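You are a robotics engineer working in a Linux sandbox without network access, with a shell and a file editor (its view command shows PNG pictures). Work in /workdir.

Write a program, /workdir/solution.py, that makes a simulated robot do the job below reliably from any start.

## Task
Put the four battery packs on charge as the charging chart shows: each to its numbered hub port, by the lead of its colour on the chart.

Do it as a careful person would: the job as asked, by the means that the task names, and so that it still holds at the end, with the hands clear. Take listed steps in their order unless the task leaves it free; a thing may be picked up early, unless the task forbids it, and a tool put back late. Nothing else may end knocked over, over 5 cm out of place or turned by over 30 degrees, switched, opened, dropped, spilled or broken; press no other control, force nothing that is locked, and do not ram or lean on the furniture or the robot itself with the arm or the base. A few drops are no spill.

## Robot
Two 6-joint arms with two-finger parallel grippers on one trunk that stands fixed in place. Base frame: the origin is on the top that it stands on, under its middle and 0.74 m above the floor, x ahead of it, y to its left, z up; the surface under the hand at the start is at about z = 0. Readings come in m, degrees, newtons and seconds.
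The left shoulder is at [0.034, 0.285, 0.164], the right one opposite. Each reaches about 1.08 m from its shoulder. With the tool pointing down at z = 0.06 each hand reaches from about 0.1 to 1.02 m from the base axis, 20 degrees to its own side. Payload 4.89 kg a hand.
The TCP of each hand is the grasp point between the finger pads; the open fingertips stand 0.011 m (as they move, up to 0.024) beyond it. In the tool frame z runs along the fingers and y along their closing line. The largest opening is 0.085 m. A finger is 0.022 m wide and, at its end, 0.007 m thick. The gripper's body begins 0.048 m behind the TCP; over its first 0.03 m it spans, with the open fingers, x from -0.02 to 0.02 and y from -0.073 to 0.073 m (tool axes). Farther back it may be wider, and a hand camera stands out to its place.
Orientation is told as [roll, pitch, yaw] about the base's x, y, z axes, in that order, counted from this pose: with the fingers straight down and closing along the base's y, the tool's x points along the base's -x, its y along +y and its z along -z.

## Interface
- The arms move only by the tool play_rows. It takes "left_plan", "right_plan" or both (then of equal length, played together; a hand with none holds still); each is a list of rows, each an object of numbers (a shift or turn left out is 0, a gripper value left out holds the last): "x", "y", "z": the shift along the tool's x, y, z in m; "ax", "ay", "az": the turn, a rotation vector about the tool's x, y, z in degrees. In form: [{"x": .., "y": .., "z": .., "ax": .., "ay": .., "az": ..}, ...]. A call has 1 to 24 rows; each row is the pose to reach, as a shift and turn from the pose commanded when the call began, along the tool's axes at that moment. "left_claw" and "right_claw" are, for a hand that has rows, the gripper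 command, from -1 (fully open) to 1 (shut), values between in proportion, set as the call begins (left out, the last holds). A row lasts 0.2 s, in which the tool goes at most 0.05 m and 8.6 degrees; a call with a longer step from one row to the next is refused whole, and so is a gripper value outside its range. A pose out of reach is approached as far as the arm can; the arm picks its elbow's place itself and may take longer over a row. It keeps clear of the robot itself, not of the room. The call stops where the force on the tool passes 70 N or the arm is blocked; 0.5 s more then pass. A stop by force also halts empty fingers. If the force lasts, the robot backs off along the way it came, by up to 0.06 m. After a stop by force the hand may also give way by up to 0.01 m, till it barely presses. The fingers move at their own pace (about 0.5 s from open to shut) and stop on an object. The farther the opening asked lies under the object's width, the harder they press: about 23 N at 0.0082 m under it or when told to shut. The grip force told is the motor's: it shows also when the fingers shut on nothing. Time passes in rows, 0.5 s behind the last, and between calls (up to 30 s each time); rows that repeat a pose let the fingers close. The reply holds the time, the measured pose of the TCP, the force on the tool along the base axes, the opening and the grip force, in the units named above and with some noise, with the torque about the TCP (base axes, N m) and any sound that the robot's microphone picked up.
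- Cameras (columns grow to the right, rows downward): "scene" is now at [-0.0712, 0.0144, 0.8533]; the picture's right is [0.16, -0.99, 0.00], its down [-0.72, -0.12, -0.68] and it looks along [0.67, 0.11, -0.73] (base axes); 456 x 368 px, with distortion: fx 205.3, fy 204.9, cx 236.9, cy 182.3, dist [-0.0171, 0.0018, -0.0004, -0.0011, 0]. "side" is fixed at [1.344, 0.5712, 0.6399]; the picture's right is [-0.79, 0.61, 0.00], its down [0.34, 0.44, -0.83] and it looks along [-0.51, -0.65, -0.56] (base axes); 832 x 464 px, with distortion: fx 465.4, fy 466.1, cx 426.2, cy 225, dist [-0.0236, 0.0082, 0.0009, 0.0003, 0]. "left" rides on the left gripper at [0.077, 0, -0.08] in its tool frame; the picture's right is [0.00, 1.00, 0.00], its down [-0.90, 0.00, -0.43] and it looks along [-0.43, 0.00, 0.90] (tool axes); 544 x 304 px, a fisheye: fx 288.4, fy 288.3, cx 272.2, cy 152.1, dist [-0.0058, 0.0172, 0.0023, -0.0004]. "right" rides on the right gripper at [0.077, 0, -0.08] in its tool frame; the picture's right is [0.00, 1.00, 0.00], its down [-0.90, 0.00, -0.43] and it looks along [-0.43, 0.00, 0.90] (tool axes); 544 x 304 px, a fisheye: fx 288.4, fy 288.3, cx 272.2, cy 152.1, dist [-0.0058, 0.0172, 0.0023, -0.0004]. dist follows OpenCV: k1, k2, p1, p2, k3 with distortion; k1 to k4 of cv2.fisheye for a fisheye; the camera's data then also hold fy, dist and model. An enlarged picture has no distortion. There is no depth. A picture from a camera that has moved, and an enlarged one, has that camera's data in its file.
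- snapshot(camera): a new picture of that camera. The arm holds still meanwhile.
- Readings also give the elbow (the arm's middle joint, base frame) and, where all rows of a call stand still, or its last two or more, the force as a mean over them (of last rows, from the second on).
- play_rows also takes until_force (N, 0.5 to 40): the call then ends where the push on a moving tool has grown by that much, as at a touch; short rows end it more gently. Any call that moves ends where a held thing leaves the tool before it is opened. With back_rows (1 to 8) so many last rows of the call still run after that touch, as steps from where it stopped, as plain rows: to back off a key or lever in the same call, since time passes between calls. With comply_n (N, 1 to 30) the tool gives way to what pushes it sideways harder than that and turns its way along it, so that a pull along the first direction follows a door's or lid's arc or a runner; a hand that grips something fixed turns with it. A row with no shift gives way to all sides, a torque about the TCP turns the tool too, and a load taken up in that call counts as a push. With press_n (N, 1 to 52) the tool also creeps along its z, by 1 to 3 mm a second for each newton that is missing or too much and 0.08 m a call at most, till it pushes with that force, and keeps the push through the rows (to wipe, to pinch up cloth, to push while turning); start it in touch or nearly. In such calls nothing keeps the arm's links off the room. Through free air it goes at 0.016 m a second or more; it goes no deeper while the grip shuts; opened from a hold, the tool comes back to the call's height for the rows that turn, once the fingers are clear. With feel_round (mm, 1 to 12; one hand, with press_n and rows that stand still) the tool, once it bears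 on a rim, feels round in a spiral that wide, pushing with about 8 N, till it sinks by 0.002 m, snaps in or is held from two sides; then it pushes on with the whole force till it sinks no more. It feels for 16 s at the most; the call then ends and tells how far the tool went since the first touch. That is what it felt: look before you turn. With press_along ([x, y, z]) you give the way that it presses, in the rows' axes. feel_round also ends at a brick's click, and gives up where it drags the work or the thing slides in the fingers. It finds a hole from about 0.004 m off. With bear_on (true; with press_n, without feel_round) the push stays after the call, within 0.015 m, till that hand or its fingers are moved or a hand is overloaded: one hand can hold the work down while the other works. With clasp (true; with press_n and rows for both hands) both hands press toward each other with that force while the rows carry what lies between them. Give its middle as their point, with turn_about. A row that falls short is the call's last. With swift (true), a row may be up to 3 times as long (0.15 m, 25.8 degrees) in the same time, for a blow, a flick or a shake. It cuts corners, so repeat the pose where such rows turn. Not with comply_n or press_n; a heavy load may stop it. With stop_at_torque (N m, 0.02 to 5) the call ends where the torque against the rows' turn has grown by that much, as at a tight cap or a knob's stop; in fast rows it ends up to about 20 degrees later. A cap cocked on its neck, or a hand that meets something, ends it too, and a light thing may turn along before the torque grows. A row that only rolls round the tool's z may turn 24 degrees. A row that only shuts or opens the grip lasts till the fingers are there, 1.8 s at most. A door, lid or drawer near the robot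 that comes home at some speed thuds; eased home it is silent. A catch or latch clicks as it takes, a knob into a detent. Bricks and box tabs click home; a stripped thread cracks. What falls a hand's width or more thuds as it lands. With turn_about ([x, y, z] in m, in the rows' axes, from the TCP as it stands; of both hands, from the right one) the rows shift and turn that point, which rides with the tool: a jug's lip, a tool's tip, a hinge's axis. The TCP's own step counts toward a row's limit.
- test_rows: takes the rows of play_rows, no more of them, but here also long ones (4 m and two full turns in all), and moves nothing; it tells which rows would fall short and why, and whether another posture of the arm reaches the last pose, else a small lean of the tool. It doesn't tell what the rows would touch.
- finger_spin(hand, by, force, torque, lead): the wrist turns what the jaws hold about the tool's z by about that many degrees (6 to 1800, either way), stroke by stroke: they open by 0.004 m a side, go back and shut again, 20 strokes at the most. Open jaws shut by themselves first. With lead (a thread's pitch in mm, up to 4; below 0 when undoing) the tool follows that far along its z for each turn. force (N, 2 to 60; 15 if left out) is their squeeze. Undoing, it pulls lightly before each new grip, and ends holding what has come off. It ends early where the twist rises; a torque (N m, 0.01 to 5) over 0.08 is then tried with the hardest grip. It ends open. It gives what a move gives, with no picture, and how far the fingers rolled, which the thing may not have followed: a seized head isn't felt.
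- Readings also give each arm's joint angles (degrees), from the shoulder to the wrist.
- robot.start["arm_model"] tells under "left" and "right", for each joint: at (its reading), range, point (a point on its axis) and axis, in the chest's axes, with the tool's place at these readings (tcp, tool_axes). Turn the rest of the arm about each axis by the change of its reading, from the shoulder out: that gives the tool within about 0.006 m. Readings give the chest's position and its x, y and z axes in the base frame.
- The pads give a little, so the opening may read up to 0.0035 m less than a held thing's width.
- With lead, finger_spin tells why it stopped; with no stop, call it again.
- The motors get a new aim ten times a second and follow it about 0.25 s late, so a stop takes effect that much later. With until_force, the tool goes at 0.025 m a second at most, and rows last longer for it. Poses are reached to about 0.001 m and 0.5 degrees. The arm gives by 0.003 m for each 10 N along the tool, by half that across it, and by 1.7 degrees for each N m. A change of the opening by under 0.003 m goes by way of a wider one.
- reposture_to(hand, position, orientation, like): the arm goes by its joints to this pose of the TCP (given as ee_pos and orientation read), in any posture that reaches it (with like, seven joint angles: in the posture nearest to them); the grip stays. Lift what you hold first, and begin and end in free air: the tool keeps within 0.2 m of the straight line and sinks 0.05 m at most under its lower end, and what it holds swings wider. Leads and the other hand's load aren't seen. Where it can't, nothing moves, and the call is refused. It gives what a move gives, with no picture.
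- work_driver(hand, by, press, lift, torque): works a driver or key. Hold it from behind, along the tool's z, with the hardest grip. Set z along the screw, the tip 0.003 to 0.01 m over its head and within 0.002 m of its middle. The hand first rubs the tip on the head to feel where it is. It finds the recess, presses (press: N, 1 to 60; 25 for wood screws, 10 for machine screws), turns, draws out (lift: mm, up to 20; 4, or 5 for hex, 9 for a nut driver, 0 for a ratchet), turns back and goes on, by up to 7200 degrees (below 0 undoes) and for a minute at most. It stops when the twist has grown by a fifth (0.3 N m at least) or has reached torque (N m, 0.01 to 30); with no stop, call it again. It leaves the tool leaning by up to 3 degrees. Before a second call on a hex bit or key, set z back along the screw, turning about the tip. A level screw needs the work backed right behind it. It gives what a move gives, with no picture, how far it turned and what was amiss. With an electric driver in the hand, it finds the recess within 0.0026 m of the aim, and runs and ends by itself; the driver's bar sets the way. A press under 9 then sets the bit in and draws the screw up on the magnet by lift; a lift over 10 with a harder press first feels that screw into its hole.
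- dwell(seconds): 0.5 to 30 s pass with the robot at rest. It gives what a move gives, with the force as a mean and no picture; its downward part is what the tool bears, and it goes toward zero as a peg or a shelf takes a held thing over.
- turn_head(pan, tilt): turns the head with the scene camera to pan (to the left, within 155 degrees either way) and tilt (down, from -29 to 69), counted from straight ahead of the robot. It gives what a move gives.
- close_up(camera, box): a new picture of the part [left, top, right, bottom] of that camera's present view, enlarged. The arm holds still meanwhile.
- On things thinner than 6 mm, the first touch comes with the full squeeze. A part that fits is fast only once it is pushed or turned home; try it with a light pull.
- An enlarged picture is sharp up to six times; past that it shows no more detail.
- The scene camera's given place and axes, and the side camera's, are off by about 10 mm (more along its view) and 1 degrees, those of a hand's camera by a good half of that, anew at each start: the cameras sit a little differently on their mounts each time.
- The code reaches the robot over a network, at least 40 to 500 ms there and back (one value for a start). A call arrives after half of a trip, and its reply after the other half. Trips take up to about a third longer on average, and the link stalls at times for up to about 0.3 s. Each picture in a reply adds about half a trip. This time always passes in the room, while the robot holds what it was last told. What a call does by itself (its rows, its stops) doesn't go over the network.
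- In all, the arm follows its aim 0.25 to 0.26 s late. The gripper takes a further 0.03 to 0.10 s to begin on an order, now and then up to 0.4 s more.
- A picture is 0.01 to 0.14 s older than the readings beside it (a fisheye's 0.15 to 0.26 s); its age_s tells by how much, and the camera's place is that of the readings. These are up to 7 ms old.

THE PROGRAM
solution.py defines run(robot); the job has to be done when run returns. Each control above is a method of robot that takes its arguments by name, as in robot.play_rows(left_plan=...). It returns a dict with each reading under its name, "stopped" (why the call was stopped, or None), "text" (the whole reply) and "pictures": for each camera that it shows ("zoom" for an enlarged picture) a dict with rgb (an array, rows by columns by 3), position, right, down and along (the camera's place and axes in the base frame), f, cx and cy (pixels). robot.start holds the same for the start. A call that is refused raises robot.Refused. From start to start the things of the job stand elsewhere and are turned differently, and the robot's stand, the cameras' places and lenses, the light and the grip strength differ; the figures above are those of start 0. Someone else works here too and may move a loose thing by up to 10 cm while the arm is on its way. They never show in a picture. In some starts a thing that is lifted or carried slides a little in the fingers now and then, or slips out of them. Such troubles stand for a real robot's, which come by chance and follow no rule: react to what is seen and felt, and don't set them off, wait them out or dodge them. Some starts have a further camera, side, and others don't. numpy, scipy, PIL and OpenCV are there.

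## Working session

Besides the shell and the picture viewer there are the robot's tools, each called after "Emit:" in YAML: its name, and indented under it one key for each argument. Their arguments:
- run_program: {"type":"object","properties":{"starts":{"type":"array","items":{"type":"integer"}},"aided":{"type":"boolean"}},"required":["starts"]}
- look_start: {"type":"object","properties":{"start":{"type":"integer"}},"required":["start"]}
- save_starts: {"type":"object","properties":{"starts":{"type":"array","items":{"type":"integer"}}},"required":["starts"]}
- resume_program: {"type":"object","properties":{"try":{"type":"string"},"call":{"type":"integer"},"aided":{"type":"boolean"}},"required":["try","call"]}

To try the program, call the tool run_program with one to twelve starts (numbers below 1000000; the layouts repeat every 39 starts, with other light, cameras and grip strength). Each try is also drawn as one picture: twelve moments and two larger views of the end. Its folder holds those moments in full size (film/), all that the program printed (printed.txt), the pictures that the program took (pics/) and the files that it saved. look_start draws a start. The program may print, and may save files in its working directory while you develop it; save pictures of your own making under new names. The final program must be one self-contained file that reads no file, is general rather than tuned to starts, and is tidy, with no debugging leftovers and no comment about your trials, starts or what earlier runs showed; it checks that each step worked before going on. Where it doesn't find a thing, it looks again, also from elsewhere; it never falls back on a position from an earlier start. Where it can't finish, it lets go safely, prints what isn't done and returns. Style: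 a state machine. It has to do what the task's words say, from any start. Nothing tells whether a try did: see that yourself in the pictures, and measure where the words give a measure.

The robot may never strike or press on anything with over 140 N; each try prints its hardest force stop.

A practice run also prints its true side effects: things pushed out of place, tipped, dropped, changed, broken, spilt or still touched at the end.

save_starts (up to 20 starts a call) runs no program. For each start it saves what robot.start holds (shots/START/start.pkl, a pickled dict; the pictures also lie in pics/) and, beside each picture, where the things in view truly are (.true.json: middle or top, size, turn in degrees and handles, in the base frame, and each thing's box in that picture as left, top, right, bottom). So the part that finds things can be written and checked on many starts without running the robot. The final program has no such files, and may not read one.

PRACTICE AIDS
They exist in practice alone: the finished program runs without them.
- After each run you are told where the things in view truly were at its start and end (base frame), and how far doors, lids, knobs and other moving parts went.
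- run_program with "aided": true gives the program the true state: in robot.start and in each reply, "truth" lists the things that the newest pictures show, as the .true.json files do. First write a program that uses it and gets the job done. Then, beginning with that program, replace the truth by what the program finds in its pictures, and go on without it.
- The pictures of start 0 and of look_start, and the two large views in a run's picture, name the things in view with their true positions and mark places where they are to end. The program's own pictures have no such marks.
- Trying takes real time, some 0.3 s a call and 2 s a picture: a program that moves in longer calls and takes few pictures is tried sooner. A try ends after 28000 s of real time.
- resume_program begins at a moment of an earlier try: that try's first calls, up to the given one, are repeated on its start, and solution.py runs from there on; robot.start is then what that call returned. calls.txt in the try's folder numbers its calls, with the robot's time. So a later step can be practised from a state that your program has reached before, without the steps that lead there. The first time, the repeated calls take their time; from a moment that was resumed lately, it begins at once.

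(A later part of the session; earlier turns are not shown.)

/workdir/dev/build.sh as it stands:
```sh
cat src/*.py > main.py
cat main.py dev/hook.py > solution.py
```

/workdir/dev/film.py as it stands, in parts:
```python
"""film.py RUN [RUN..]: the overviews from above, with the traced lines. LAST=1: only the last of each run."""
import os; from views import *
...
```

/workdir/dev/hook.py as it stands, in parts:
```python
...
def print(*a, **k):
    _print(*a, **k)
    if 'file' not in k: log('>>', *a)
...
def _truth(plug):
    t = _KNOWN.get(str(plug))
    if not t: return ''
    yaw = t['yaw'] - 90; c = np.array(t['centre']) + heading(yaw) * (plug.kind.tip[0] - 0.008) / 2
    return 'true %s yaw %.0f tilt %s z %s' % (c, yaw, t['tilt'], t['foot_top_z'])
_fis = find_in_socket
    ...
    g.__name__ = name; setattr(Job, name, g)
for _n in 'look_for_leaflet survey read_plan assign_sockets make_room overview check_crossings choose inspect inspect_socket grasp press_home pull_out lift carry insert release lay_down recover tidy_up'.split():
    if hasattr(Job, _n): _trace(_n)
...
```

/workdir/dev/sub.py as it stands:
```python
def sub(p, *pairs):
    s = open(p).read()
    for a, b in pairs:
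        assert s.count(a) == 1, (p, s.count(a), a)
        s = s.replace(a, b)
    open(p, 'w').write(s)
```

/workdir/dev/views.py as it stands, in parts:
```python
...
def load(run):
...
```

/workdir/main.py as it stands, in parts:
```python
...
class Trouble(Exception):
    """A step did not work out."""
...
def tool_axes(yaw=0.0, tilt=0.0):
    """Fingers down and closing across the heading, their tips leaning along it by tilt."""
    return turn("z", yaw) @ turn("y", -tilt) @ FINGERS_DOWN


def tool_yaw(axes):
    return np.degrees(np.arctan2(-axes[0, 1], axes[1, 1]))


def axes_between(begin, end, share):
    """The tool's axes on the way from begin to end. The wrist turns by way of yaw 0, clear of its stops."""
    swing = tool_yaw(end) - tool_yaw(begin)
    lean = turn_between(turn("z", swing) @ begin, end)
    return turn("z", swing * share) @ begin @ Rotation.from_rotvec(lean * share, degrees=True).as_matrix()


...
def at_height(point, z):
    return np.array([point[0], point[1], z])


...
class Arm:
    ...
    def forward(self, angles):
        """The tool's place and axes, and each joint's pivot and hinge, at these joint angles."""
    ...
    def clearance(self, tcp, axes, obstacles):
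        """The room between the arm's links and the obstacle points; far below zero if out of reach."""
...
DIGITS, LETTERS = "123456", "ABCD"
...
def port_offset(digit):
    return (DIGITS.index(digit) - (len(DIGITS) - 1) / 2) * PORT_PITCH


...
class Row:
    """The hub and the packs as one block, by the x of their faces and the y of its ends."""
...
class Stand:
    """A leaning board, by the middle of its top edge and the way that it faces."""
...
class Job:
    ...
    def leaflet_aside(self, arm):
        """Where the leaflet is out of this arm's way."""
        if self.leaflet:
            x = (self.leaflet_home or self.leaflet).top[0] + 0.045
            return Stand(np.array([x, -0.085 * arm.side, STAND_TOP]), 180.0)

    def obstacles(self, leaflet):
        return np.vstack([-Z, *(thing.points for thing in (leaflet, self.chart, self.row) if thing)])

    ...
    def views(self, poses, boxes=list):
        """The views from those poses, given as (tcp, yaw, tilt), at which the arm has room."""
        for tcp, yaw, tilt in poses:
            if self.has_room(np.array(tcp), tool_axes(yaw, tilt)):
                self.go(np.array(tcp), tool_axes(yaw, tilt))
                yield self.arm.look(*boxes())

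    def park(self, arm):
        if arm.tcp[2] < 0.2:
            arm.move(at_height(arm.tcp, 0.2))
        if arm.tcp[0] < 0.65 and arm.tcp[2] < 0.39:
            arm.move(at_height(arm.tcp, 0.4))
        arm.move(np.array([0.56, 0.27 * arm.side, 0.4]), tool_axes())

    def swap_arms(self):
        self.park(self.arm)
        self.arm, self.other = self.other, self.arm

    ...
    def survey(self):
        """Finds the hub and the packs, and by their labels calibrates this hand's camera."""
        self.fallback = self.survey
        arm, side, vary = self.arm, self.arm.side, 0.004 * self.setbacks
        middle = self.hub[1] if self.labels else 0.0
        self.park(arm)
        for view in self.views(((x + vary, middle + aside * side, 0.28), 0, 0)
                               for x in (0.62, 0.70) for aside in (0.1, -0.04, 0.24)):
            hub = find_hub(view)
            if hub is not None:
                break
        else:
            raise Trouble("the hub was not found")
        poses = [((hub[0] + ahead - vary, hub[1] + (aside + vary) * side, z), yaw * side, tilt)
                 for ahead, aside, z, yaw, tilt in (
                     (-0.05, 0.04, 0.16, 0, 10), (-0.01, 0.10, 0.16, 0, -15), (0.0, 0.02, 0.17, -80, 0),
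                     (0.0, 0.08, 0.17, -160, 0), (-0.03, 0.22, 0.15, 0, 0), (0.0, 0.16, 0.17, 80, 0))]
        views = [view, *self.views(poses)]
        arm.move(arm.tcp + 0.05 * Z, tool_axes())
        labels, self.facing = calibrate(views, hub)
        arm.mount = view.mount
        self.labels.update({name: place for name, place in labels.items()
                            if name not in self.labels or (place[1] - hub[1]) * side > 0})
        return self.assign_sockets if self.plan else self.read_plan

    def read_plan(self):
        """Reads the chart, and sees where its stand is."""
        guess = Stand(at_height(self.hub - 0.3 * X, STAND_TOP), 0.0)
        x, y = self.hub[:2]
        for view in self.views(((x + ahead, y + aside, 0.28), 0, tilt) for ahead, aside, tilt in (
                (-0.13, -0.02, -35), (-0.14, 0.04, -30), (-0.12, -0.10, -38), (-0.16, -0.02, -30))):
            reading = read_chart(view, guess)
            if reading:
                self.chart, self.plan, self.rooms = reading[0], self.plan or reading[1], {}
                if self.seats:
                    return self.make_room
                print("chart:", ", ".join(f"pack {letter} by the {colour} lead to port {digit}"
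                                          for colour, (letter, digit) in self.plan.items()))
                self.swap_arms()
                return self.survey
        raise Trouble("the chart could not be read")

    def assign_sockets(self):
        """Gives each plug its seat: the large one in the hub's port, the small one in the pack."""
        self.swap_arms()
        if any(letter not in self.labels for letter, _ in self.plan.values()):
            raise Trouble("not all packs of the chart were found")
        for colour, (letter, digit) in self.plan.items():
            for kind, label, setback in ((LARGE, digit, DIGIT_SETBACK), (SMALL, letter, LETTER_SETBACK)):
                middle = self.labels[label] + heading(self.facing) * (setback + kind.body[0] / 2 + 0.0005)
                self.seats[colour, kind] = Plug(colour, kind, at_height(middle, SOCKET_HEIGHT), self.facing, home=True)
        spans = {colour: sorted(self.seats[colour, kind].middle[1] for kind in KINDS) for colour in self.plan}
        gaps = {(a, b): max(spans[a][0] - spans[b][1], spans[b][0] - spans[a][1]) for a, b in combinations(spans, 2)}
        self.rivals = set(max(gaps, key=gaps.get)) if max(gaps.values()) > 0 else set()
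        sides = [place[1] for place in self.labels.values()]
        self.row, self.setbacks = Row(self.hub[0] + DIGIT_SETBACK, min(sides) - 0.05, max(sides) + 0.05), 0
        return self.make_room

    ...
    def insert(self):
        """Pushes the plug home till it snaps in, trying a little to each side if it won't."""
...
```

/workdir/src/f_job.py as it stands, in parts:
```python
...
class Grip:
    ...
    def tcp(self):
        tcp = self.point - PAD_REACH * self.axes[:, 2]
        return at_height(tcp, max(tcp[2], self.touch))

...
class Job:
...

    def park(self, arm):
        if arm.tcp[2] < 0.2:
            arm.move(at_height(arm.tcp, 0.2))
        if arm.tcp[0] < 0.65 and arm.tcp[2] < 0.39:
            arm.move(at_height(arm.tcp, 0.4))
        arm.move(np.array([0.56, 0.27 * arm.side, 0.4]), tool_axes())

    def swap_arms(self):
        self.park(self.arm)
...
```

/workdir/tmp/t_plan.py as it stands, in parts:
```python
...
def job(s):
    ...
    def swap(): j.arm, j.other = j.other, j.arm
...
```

```bash
cd /workdir && cp main.py solution.py && ls shots | tr '\n' ' ' && cat > tmp/t_hubs.py <<'EOF'
import json,glob,re
import numpy as np
res={}
for d in sorted(glob.glob('shots/*'), key=lambda s:int(s.split('/')[-1])):
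    n=int(d.split('/')[-1])
    things={}
    for f in glob.glob(d+'/**/*.true.json',recursive=True):
        j=json.load(open(f))
        for t in (j if isinstance(j,list) else j.get('things',[])):
            things.setdefault(t['name'],[]).append(t)
    ys=sorted({round(t['centre'][1],2) for t in things.get('battery pack',[])})
    ch=things.get('charging chart',[{}])[0].get('centre'); lf=things.get('leaflet',[{}])[0].get('centre')
    print(n,ys,ch,lf)
EOF
python tmp/t_hubs.py; sed -n 1,40p tmp/t_real.py
```

```text
0 1 10 11 12 13 14 15 16 17 18 19 2 20 21 22 23 24 25 26 27 28 29 3 30 31 32 33 34 35 36 37 38 4 5 6 7 8 9 0 [-0.25, 0.15, 0.26] [0.471, -0.021, 0.133] None
1 [-0.36, -0.25, 0.26] [0.461, -0.05, 0.133] None
2 [-0.36, -0.25, 0.15] [0.461, -0.05, 0.133] None
3 [-0.36, -0.25, 0.15] [0.469, -0.01, 0.133] None
4 [-0.25, 0.15, 0.26] [0.47, -0.086, 0.133] None
5 [-0.25, 0.15, 0.26] [0.47, -0.052, 0.133] None
6 [-0.36, -0.25, 0.15, 0.26] None None
7 [-0.25, 0.15, 0.26] [0.461, -0.05, 0.133] None
8 [-0.3, 0.1, 0.21] [0.476, -0.087, 0.133] None
9 [-0.36, -0.25, 0.15, 0.26] None None
10 [-0.36, -0.25, 0.15, 0.26] None None
11 [-0.36, -0.25, 0.15] [0.461, -0.05, 0.133] None
12 [-0.3, 0.1, 0.21] [0.468, -0.167, 0.133] None
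13 [-0.25, 0.15, 0.26] [0.461, -0.05, 0.133] None
14 [-0.25, 0.15, 0.26] [0.468, -0.033, 0.133] None
15 [-0.36, -0.25, 0.15, 0.26] None None
16 [-0.31, -0.2, 0.2, 0.31] None None
17 [-0.36, -0.25, 0.26] [0.473, -0.047, 0.133] None
18 [-0.25, 0.15, 0.26] [0.465, 0.003, 0.133] None
19 [-0.36, -0.25, 0.15, 0.26] None None
20 [-0.36, -0.25, 0.15, 0.26] None None
21 [-0.26, -0.15, 0.25, 0.36] None None
22 [-0.25, 0.15, 0.26] [0.461, -0.05, 0.133] None
23 [-0.25, 0.15, 0.26] [0.468, -0.046, 0.133] None
24 [-0.36, -0.25, 0.15, 0.26] None None
25 [-0.36, -0.25, 0.15] [0.461, -0.05, 0.133] None
26 [-0.25, 0.15, 0.26] [0.472, -0.03, 0.133] None
27 [-0.36, -0.25, 0.15, 0.26] None None
28 [-0.3, 0.1, 0.21] [0.479, -0.065, 0.133] None
29 [-0.36, -0.25, 0.15, 0.26] None None
30 [-0.36, -0.25, 0.15] [0.461, -0.05, 0.133] None
31 [-0.36, 0.15, 0.26] [0.468, -0.027, 0.133] None
32 [-0.3, 0.1, 0.21] [0.461, -0.1, 0.133] None
33 [-0.25, 0.15, 0.26] [0.468, -0.009, 0.133] None
34 [-0.25, 0.15, 0.26] [0.473, -0.084, 0.133] None
35 [-0.36, -0.25, 0.15] [0.468, -0.037, 0.133] None
36 [-0.36, -0.25, 0.26] [0.463, -0.019, 0.133] None
37 [-0.26, -0.15, 0.25] [0.469, 0.088, 0.133] None
38 [-0.36, -0.25, 0.15] [0.469, -0.014, 0.133] None
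"""t_real.py RUN key [latched..]: trace the leads in a stored overview and play the planner from there"""
import sys; sys.path.insert(0,'/workdir/tmp')
from t_plan import *
def real(run, key, latched=()):
    s = int(run.split('start')[1]); V = load(run); v = [V[k] for k in V if k.startswith(key)][0]; j = job(s); guess = j.leads; j.leads = {}
    j.latched = {(c, k) for c in COLOURS for k in KINDS if c[0] + k.name[0].upper() in latched}; j.offered = set(j.latched)
    patch = Patch(v, np.array([j.row.face + 0.155, j.hub[1], LYING_HEIGHT]), 0.45, 1.1, 0.001)
    for c in sorted(j.plan):
        plugs = j.plugs_in(patch, c); cov = [seat for seat in j.latched_seats(c) if seat.key not in [p.key for p in plugs]]
        if len(plugs) < 2 and not latched and c in guess: j.leads[c] = guess[c]
        elif plugs: j.leads[c] = trace_lead(patch, j.row, plugs + cov)
    pairs = []; tw = 0
    for a, b in combinations(j.leads.values(), 2):
        xs = []
        for x in a.crossings(b):
            top = uppermost(v, a.place(x.along_lower), x.upper, x.lower)
            if top: xs.append(x if top > 0 else x.flipped())
            else: print('  unknown', x)
        pairs.append(frozenset(xs)); tw += twist_of(xs) if {a.colour, b.colour} == j.rivals else 0
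    j.lay = Lay(tuple(j.leads.values()), tuple(pairs), tw)
    return j, v
if __name__ == '__main__':
    ims = []; lab = []
    for run in sys.argv[1:]:
        V = load(run); key = [k for k in V if 'overview' in k][0]
        j, v = real(run, key); worst = []; t0 = time.time()
        head = ' '.join('%s/%s@%.2f,%.2f' % (x.upper[0], x.lower[0], x.along_upper, x.along_lower) for p in j.lay.crossings for x in p) + ' W%+d:' % j.lay.twist
        out = play(j, ims, lab, int(run.split('start')[1]), worst)
        print(run, head, '\n    ', ' '.join(out), 'W%+d' % j.lay.twist, '%.0fs worst %.1f' % (time.time() - t0, max(worst)), flush=True)
    mont(ims[:48], 4, labels=lab)
```

```bash
cd /workdir && sed -n 1,45p tmp/t_plan.py; cat dev/sub.py; ls runs | sed 's/_start/ /' | awk '{a[$2%39]=a[$2%39]" "$1} END{for(k=0;k<39;k++) print k":"a[k]}'
```

```text
import sys, time, itertools; sys.path.insert(0,'/workdir/dev')
from views import *
from main import *
from lean import R
from reach import layout
np.set_printoptions(precision=3, suppress=True)
def nm(p): return p.colour[0] + p.kind.name[0].upper()
def ushape(a, b):
    t = np.linspace(0, 1, 60)[:, None] 
    best = None
    for k in np.arange(.05, .25, .004):
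        p, q = a.behind(k), b.behind(k); r = distance(p, q) * .62
        c = (1 - t) ** 3 * p + 3 * t * (1 - t) ** 2 * (p + r * heading(a.yaw)) + 3 * t * t * (1 - t) * (q + r * heading(b.yaw)) + t ** 3 * q
        c = np.vstack([a.middle, c, b.middle]); e = abs(distance(c[1:], c[:-1]).sum() - .475)
        if best is None or e < best[0]: best = e, c
    return Lead((replace(a, match=.9), replace(b, match=.9)), resample(best[1], 25))
def job(s):
    hy, chart, plugs = layout(s); j = Job(R(s)); j.chart = chart
    j.leaflet = Stand(np.array([.235, hy, .262]), 180.)
    j.labels = {d: np.array([.71, hy + port_offset(d), .06]) for d in DIGITS}
    j.labels.update({l: np.array([.6955, hy + o, .041]) for l, o in zip('ABCD', (-.31, -.2, .2, .31))})
    j.plan = dict(green=('A', '2'), red=('B', '4'), yellow=('C', '3'), blue=('D', '6'))
    def swap(): j.arm, j.other = j.other, j.arm
    j.swap_arms = swap; swap(); j.assign_sockets()
    j.leads = {c: ushape(plugs[c, LARGE], plugs[c, SMALL]) for c in COLOURS if (c, LARGE) in plugs and (c, SMALL) in plugs}
    return j
def draw(j):
    im = np.full((190, 500, 3), 200, np.uint8); col = dict(red=(220, 30, 30), green=(20, 150, 50), blue=(30, 60, 220), yellow=(230, 190, 0))
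    px = lambda c: np.int32(((c - [.72, j.hub[1] - .5, 0]) / .002)[:, 1::-1]).copy()
    for c, l in j.leads.items():
        cv2.polylines(im, [px(l.line)], False, col[c], 2)
        for p in l.plugs: cv2.polylines(im, [px(np.array([p.behind(-.012), p.behind(.012)]))], False, col[c], 7 if p.kind is LARGE else 5)
    for pr in j.lay.crossings:
        for x in pr: cv2.circle(im, tuple(map(int, px(j.leads[x.upper].place(x.along_upper)[None])[0])), 4, col[x.upper], -1)
    return im
def play(j, ims, lab, s, worst):
    out = []
    for n in range(24):
        t = time.time(); st = j.choose().__name__; worst.append(time.time() - t)
        if st in ('tidy_up', 'inspect_socket'): break
        if st == 'make_room': out.append('|'); continue
        cr = crowding(j.lay, j.plug); goal = j.goal
        if goal.home and (cr > 2 or not j.direct_grip(j.arm, j.plug)): goal = j.best_shift(j.plug, j.any_grip(j.arm, j.plug))[1]
        ims.append(draw(j)); lab.append('%d %s' % (s, nm(j.plug)))
        lay, harm = j.planner.outcome(j.lay, goal)
def sub(p, *pairs):
    s = open(p).read()
    for a, b in pairs:
        assert s.count(a) == 1, (p, s.count(a), a)
        s = s.replace(a, b)
    open(p, 'w').write(s)
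0: 018 023
1: 020 023
2: 020 023
3: 019 020 023
4: 018 023
5: 020 023
6: 019 023
7: 020
8: 020 021
9: 019
10: 021
11: 021
12:
13: 020
14: 019 020 021
15: 021
16:
17: 021
18:
19:
20: 021
21:
22: 022
23: 019 022
24: 019 022
25: 021 022
26: 021 022
27: 022
28: 019 020 022
29: 021 022
30: 019 020 022
31: 019 020 022
32: 022
33: 019 020 022
34: 021 023
35: 019 023
36: 021 023
37: 018 023 024
38: 019 023
```

```bash
cd /workdir && export OMP_NUM_THREADS=1 OPENBLAS_NUM_THREADS=1 && cat > tmp/t_reach.py <<'EOF'
"""every fixed way between waypoints: least elbow bend and least clearance along it"""
import sys; sys.path.insert(0,'/workdir/tmp')
from t_plan import *
import main
def ik(arm, tcp, axes):
    angles = arm.rest.copy()
    angles[-1] += arm.side * np.radians(tool_yaw(axes) - tool_yaw(arm.rest_axes))
    for _ in range(60):
        place, rotation, pivots, hinges = arm.forward(angles)
        error = np.r_[tcp - place, 0.3 * Rotation.from_matrix(axes @ rotation.T).as_rotvec()]
        if np.linalg.norm(error) < 3e-4: return np.degrees(angles)
        jacobian = np.vstack([np.cross(hinges, place - pivots).T, 0.3 * hinges.T])
        step = jacobian.T @ np.linalg.solve(jacobian @ jacobian.T + 1e-4 * np.eye(6), error)
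        angles = np.clip(angles + step * min(1.0, 0.3 / np.abs(step).max()), *arm.limits.T)
POSE = {}; WORST = []
Arm.tcp = property(lambda s: POSE[s.name][0]); Arm.axes = property(lambda s: POSE[s.name][1])
CTX = ['']
def move(self, tcp, axes=None, pace=0):
    axes = self.axes if axes is None else axes
    bend, room = 999, 999
    for s in np.linspace(.2, 1, 5):
        p, a = self.tcp + s * (tcp - self.tcp), axes_between(self.axes, axes, s)
        q = ik(self, p, a); bend = min(bend, -1 if q is None else q[2])
        if q is not None: room = min(room, self.clearance(p, a, J.obstacles(J.leaflet)))
    if bend < 20 or room < .004: print('   ', CTX[0], self.name, self.tcp, '->', tcp, 'yaw %.0f' % tool_yaw(axes), 'bend %.0f room %.0f' % (bend, 1000 * room))
    POSE[self.name] = np.array(tcp), axes
Arm.move = move; Arm.look = lambda self, *a: None
for hy in map(float, sys.argv[1:]):
  for dc in (-.065, .05):
    print('hub', hy, 'chart', hy + dc)
    J = j = job(0); del j.swap_arms
    j.labels = {d: np.array([.71, hy + port_offset(d), .06]) for d in DIGITS}
    j.chart = None; j.row = None; j.leaflet = Stand(np.array([.245, hy, .262]), 180.)
    for a in (j.arm, j.other): POSE[a.name] = np.array([.56, .27 * a.side, .4]), tool_axes()
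    if j.arm.name != 'right': j.arm, j.other = j.other, j.arm
    hub = j.hub
    def visit(poses, name, park=True):
        n = 0
        for _ in j.views(poses):
            n += 1
            if park:
                keep = dict(POSE); CTX[0] = name + ' park'; j.park(j.arm); POSE.update(keep); CTX[0] = name
        return n
    for turn_ in range(2):
        side = j.arm.side; CTX[0] = 'survey'; middle = hy if turn_ else 0.
        n0 = visit([((x, middle + aside * side, 0.28), 0, 0) for x in (0.62,) for aside in (0.1,)], 'survey')
        n = visit([((hub[0] + ahead, hub[1] + aside * side, z), yaw * side, tilt)
                 for ahead, aside, z, yaw, tilt in (
                     (-0.05, 0.04, 0.16, 0, 10), (-0.01, 0.10, 0.16, 0, -15), (0.0, 0.02, 0.17, -80, 0),
                     (0.0, 0.08, 0.17, -160, 0), (-0.03, 0.22, 0.15, 0, 0), (0.0, 0.16, 0.17, 80, 0))], 'survey')
        j.arm.move(j.arm.tcp + 0.05 * Z, tool_axes())
        CTX[0] = 'chart'
        m = visit([((hub[0] + ahead, hy + aside, 0.28), 0, tilt) for ahead, aside, tilt in (
                (-0.13, -0.02, -35), (-0.14, 0.04, -30), (-0.12, -0.10, -38), (-0.16, -0.02, -30))], 'chart')
        print('  ', j.arm.name, 'hub views', n0, 'calibration views', n, 'chart views', m)
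        j.chart = Stand(np.array([.40, hy + dc, .262]), 0.); CTX[0] = 'swap'
        j.swap_arms()
    j.row = Row(.73, hy - .36, hy + .36); j.leaflet_home = j.leaflet
    for turn_ in range(2):
        side = j.arm.side; j.leaflet = j.leaflet_aside(j.arm); face = .73; CTX[0] = 'overview'
        n = visit([((face + 0.08, hy + aside * side, z), yaw * side, tilt) for aside, z, yaw, tilt in ((0.12, 0.26, 0, 5), (0.04, 0.27, -17, 8), (0.26, 0.22, 0, 5), (0.08, 0.2, 0, 5))], 'overview')
        CTX[0] = 'cross'
        m = visit([((face + 0.08, hy + y * side, .2), 0, 10) for y in (-.2, -.1, 0, .1, .3, .45)], 'cross')
        CTX[0] = 'close'
        k = visit([((x, hy + y * side, .115), 0, 0) for x in (.815, .9, .95) for y in (-.1, 0, .1, .3, .45)], 'close')
        print('  ', j.arm.name, 'overviews', n, 'cross', m, 'close', k)
        j.swap_arms()
EOF
python tmp/t_reach.py -0.1 0.05 2>&1 | cut -c1-170 | head -90
```

```text
hub -0.1 chart -0.165
   right hub views 1 calibration views 6 chart views 4
    chart park left [ 0.57 -0.06  0.28] -> [ 0.57 -0.06  0.4 ] yaw -0 bend -1 room 67
    chart park left [ 0.55 -0.12  0.28] -> [ 0.55 -0.12  0.4 ] yaw -0 bend -1 room 29
    chart park left [ 0.55 -0.12  0.4 ] -> [0.56 0.27 0.4 ] yaw -0 bend 13 room 93
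   left hub views 1 calibration views 6 chart views 2
    swap left [ 0.55 -0.12  0.28] -> [ 0.55 -0.12  0.4 ] yaw -0 bend -1 room 29
    swap left [ 0.55 -0.12  0.4 ] -> [0.56 0.27 0.4 ] yaw -0 bend 13 room 93
    close park right [ 0.9   -0.2    0.115] -> [ 0.9 -0.2  0.2] yaw -0 bend 18 room 7
   right overviews 4 cross 5 close 8
    close park left [0.9   0.2   0.115] -> [0.9 0.2 0.2] yaw -0 bend 18 room 80
    close left [0.9   0.35  0.115] -> [0.95  0.35  0.115] yaw -0 bend 19 room 114
    close park left [0.95  0.35  0.115] -> [0.95 0.35 0.2 ] yaw -0 bend -1 room 113
   left overviews 3 cross 3 close 6
    close left [0.95  0.35  0.115] -> [0.95 0.35 0.2 ] yaw -0 bend -1 room 113
hub -0.1 chart -0.05
   right hub views 1 calibration views 6 chart views 4
    chart park left [ 0.57 -0.06  0.28] -> [ 0.57 -0.06  0.4 ] yaw -0 bend -1 room 67
    chart park left [ 0.55 -0.12  0.28] -> [ 0.55 -0.12  0.4 ] yaw -0 bend -1 room 29
    chart park left [ 0.55 -0.12  0.4 ] -> [0.56 0.27 0.4 ] yaw -0 bend 13 room 93
   left hub views 1 calibration views 6 chart views 2
    swap left [ 0.55 -0.12  0.28] -> [ 0.55 -0.12  0.4 ] yaw -0 bend -1 room 29
    swap left [ 0.55 -0.12  0.4 ] -> [0.56 0.27 0.4 ] yaw -0 bend 13 room 93
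    close park right [ 0.9   -0.2    0.115] -> [ 0.9 -0.2  0.2] yaw -0 bend 18 room 7
    close right [ 0.9   -0.55   0.115] -> [ 0.95  -0.55   0.115] yaw -0 bend 12 room 47
    close park right [ 0.95  -0.55   0.115] -> [ 0.95 -0.55  0.2 ] yaw -0 bend -1 room 46
   right overviews 4 cross 5 close 9
    close right [ 0.95  -0.55   0.115] -> [ 0.95 -0.55  0.2 ] yaw -0 bend -1 room 46
    close park left [0.9   0.2   0.115] -> [0.9 0.2 0.2] yaw -0 bend 18 room 24
    close left [0.9   0.35  0.115] -> [0.95  0.35  0.115] yaw -0 bend 19 room 51
    close park left [0.95  0.35  0.115] -> [0.95 0.35 0.2 ] yaw -0 bend -1 room 47
   left overviews 3 cross 3 close 6
    close left [0.95  0.35  0.115] -> [0.95 0.35 0.2 ] yaw -0 bend -1 room 47
hub 0.05 chart -0.015
    chart park right [0.58 0.03 0.28] -> [0.58 0.03 0.4 ] yaw -0 bend -1 room 16
    chart park right [0.58 0.03 0.4 ] -> [ 0.56 -0.27  0.4 ] yaw -0 bend 18 room 72
    chart park right [0.57 0.09 0.28] -> [0.57 0.09 0.4 ] yaw -0 bend -1 room 25
    chart park right [0.57 0.09 0.4 ] -> [ 0.56 -0.27  0.4 ] yaw -0 bend 14 room 68
    chart park right [ 0.59 -0.05  0.28] -> [ 0.59 -0.05  0.4 ] yaw -0 bend -1 room 46
    chart park right [0.55 0.03 0.28] -> [0.55 0.03 0.4 ] yaw -0 bend -1 room 67
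   right hub views 1 calibration views 6 chart views 4
    swap right [0.55 0.03 0.28] -> [0.55 0.03 0.4 ] yaw -0 bend -1 room 67
    chart park left [0.58 0.03 0.28] -> [0.58 0.03 0.4 ] yaw -0 bend -1 room 17
   left hub views 1 calibration views 6 chart views 3
    close park right [ 0.95  -0.4    0.115] -> [ 0.95 -0.4   0.2 ] yaw -0 bend -1 room 18
   right overviews 4 cross 4 close 6
    close right [ 0.95  -0.4    0.115] -> [ 0.95 -0.4   0.2 ] yaw -0 bend -1 room 18
    close left [0.9   0.5   0.115] -> [0.95  0.35  0.115] yaw -0 bend 19 room 22
    close park left [0.95  0.35  0.115] -> [0.95 0.35 0.2 ] yaw -0 bend -1 room 17
    close left [0.95  0.35  0.115] -> [0.95  0.5   0.115] yaw -0 bend 18 room 35
    close park left [0.95  0.5   0.115] -> [0.95 0.5  0.2 ] yaw -0 bend -1 room 82
   left overviews 4 cross 5 close 8
    close left [0.95  0.5   0.115] -> [0.95 0.5  0.2 ] yaw -0 bend -1 room 82
hub 0.05 chart 0.1
    chart park right [0.58 0.03 0.28] -> [0.58 0.03 0.4 ] yaw -0 bend -1 room 16
    chart park right [0.58 0.03 0.4 ] -> [ 0.56 -0.27  0.4 ] yaw -0 bend 18 room 72
    chart park right [0.57 0.09 0.28] -> [0.57 0.09 0.4 ] yaw -0 bend -1 room 25
    chart park right [0.57 0.09 0.4 ] -> [ 0.56 -0.27  0.4 ] yaw -0 bend 14 room 68
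    chart park right [ 0.59 -0.05  0.28] -> [ 0.59 -0.05  0.4 ] yaw -0 bend -1 room 46
    chart park right [0.55 0.03 0.28] -> [0.55 0.03 0.4 ] yaw -0 bend -1 room 67
   right hub views 1 calibration views 6 chart views 4
    swap right [0.55 0.03 0.28] -> [0.55 0.03 0.4 ] yaw -0 bend -1 room 67
    chart park left [0.58 0.03 0.28] -> [0.58 0.03 0.4 ] yaw -0 bend -1 room 17
   left hub views 1 calibration views 6 chart views 3
    close park right [ 0.95  -0.4    0.115] -> [ 0.95 -0.4   0.2 ] yaw -0 bend -1 room 117
   right overviews 4 cross 4 close 6
    close right [ 0.95  -0.4    0.115] -> [ 0.95 -0.4   0.2 ] yaw -0 bend -1 room 117
   left overviews 4 cross 5 close 6
```

```bash
cd /workdir && export OMP_NUM_THREADS=1 OPENBLAS_NUM_THREADS=1 && python - <<'EOF'
import sys; sys.path.insert(0,'dev')
from sub import sub
sub('src/f_job.py', ('''    def park(self, arm):
        if arm.tcp[2] < 0.2:
            arm.move(at_height(arm.tcp, 0.2))
        if arm.tcp[0] < 0.65 and arm.tcp[2] < 0.39:
            arm.move(at_height(arm.tcp, 0.4))
''', '''    def park(self, arm):
        """Takes the hand up and to its own side; drawn in and upright, it stays within reach as it rises."""
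        upright = tool_axes(tool_yaw(arm.axes))
        if arm.tcp[2] < 0.19:
            arm.move(np.array([min(arm.tcp[0], 0.8), arm.tcp[1], 0.2]), upright)
        if arm.tcp[0] < 0.65 and arm.tcp[2] < 0.39:
            arm.move(at_height(arm.tcp, 0.4), upright)
'''))
EOF
sh dev/build.sh; python tmp/t_reach.py -0.15 -0.1 -0.05 0 0.05 0.1 2>&1 | cut -c1-170 | head -120
```

```text
hub -0.15 chart -0.215
   right hub views 1 calibration views 6 chart views 4
    chart left [0.71 0.01 0.22] -> [ 0.57 -0.11  0.28] yaw -0 bend 12 room 41
    chart park left [ 0.57 -0.11  0.28] -> [ 0.57 -0.11  0.4 ] yaw -0 bend 19 room 72
   left hub views 1 calibration views 6 chart views 1
    swap left [ 0.57 -0.11  0.28] -> [ 0.57 -0.11  0.4 ] yaw -0 bend 19 room 72
   right overviews 4 cross 6 close 8
    close left [0.9   0.3   0.115] -> [0.95  0.3   0.115] yaw -0 bend 14 room 102
   left overviews 1 cross 3 close 5
hub -0.15 chart -0.09999999999999999
   right hub views 1 calibration views 6 chart views 4
    chart left [0.71 0.01 0.22] -> [ 0.57 -0.11  0.28] yaw -0 bend 12 room 41
    chart park left [ 0.57 -0.11  0.28] -> [ 0.57 -0.11  0.4 ] yaw -0 bend 19 room 72
   left hub views 1 calibration views 6 chart views 1
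    swap left [ 0.57 -0.11  0.28] -> [ 0.57 -0.11  0.4 ] yaw -0 bend 19 room 72
   right overviews 4 cross 6 close 8
    close left [0.9   0.3   0.115] -> [0.95  0.3   0.115] yaw -0 bend 14 room 71
   left overviews 1 cross 3 close 5
hub -0.1 chart -0.165
   right hub views 1 calibration views 6 chart views 4
   left hub views 1 calibration views 6 chart views 2
   right overviews 4 cross 5 close 8
    close left [0.9   0.35  0.115] -> [0.95  0.35  0.115] yaw -0 bend 19 room 114
   left overviews 3 cross 3 close 6
hub -0.1 chart -0.05
   right hub views 1 calibration views 6 chart views 4
   left hub views 1 calibration views 6 chart views 2
    close right [ 0.9   -0.55   0.115] -> [ 0.95  -0.55   0.115] yaw -0 bend 12 room 47
   right overviews 4 cross 5 close 9
    close left [0.9   0.35  0.115] -> [0.95  0.35  0.115] yaw -0 bend 19 room 51
   left overviews 3 cross 3 close 6
hub -0.05 chart -0.115
   right hub views 1 calibration views 6 chart views 4
    chart left [0.71 0.11 0.22] -> [ 0.58 -0.07  0.28] yaw -0 bend 12 room 12
   left hub views 1 calibration views 6 chart views 3
   right overviews 4 cross 5 close 6
   left overviews 4 cross 4 close 6
hub -0.05 chart 0.0
   right hub views 1 calibration views 6 chart views 4
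    chart left [0.71 0.11 0.22] -> [ 0.58 -0.07  0.28] yaw -0 bend 12 room 12
   left hub views 1 calibration views 6 chart views 3
    close right [ 0.9   -0.5    0.115] -> [ 0.95  -0.35   0.115] yaw -0 bend 19 room 11
    close right [ 0.95  -0.35   0.115] -> [ 0.95  -0.5    0.115] yaw -0 bend 18 room 24
   right overviews 4 cross 5 close 8
   left overviews 4 cross 4 close 6
hub 0.0 chart -0.065
   right hub views 1 calibration views 6 chart views 4
   left hub views 1 calibration views 6 chart views 3
   right overviews 4 cross 4 close 6
    close left [0.9   0.45  0.115] -> [0.95  0.3   0.115] yaw -0 bend 14 room 39
    close left [0.95  0.3   0.115] -> [0.95  0.45  0.115] yaw -0 bend 17 room 54
   left overviews 4 cross 4 close 8
hub 0.0 chart 0.05
   right hub views 1 calibration views 6 chart views 4
   left hub views 1 calibration views 6 chart views 3
    close right [ 0.9   -0.45   0.115] -> [ 0.95  -0.3    0.115] yaw -0 bend 14 room 26
    close right [ 0.95  -0.3    0.115] -> [ 0.95  -0.45   0.115] yaw -0 bend 17 room 42
   right overviews 4 cross 4 close 8
   left overviews 4 cross 4 close 7
hub 0.05 chart -0.015
   right hub views 1 calibration views 6 chart views 4
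   left hub views 1 calibration views 6 chart views 3
   right overviews 4 cross 4 close 6
    close left [0.9   0.5   0.115] -> [0.95  0.35  0.115] yaw -0 bend 19 room 22
    close left [0.95  0.35  0.115] -> [0.95  0.5   0.115] yaw -0 bend 18 room 35
   left overviews 4 cross 5 close 8
hub 0.05 chart 0.1
   right hub views 1 calibration views 6 chart views 4
   left hub views 1 calibration views 6 chart views 3
   right overviews 4 cross 4 close 6
   left overviews 4 cross 5 close 6
hub 0.1 chart 0.035
   right hub views 1 calibration views 6 chart views 2
   left hub views 1 calibration views 6 chart views 4
    close right [ 0.9   -0.35   0.115] -> [ 0.95  -0.35   0.115] yaw -0 bend 19 room 39
   right overviews 3 cross 3 close 6
    close left [0.95  0.4   0.115] -> [0.95  0.55  0.115] yaw -0 bend 12 room 18
   left overviews 4 cross 5 close 10
hub 0.1 chart 0.15000000000000002
   right hub views 1 calibration views 6 chart views 2
   left hub views 1 calibration views 6 chart views 4
    close right [ 0.9   -0.35   0.115] -> [ 0.95  -0.35   0.115] yaw -0 bend 19 room 114
   right overviews 3 cross 3 close 6
   left overviews 4 cross 5 close 8
```

```bash
cd /workdir && export OMP_NUM_THREADS=1 OPENBLAS_NUM_THREADS=1 && python - <<'EOF'
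import sys; sys.path.insert(0,'dev')
from sub import sub
sub('src/f_job.py',
('''        return self.assign_sockets if self.plan else self.read_plan
''', '''        return self.hand_over if self.plan else self.read_plan
'''),
('''                self.swap_arms()
                return self.survey
        raise Trouble("the chart could not be read")
''', '''                return self.hand_over
        raise Trouble("the chart could not be read")

    def hand_over(self):
        """Gives the other arm its turn, with a survey of its own if its camera is not calibrated yet."""
        self.swap_arms()
        return self.assign_sockets if self.arm.mount.any() else self.survey
'''),
('''the small one in the pack."""
        self.swap_arms()
''', '''the small one in the pack."""
'''))
sub('tmp/t_plan.py', ("j.swap_arms = swap; swap(); j.assign_sockets()", "j.swap_arms = swap; j.assign_sockets()"))
sub('dev/hook.py', ("read_plan assign_sockets", "read_plan hand_over assign_sockets"))
EOF
sh dev/build.sh && cp main.py solution.py && diff old/main_022.py solution.py; python -c "import solution" && awk 'length>120' solution.py | wc -l; cp main.py old/main_025.py
```

```text
1206,1207c1206,1209
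<         if arm.tcp[2] < 0.2:
<             arm.move(at_height(arm.tcp, 0.2))
---
>         """Takes the hand up and to its own side; drawn in and upright, it stays within reach as it rises."""
>         upright = tool_axes(tool_yaw(arm.axes))
>         if arm.tcp[2] < 0.19:
>             arm.move(np.array([min(arm.tcp[0], 0.8), arm.tcp[1], 0.2]), upright)
1209c1211
<             arm.move(at_height(arm.tcp, 0.4))
---
>             arm.move(at_height(arm.tcp, 0.4), upright)
1257c1259
<         return self.assign_sockets if self.plan else self.read_plan
---
>         return self.hand_over if self.plan else self.read_plan
1272,1273c1274
<                 self.swap_arms()
<                 return self.survey
---
>                 return self.hand_over
1275a1277,1281
>     def hand_over(self):
>         """Gives the other arm its turn, with a survey of its own if its camera is not calibrated yet."""
>         self.swap_arms()
>         return self.assign_sockets if self.arm.mount.any() else self.survey
> 
1278d1283
<         self.swap_arms()
0
```

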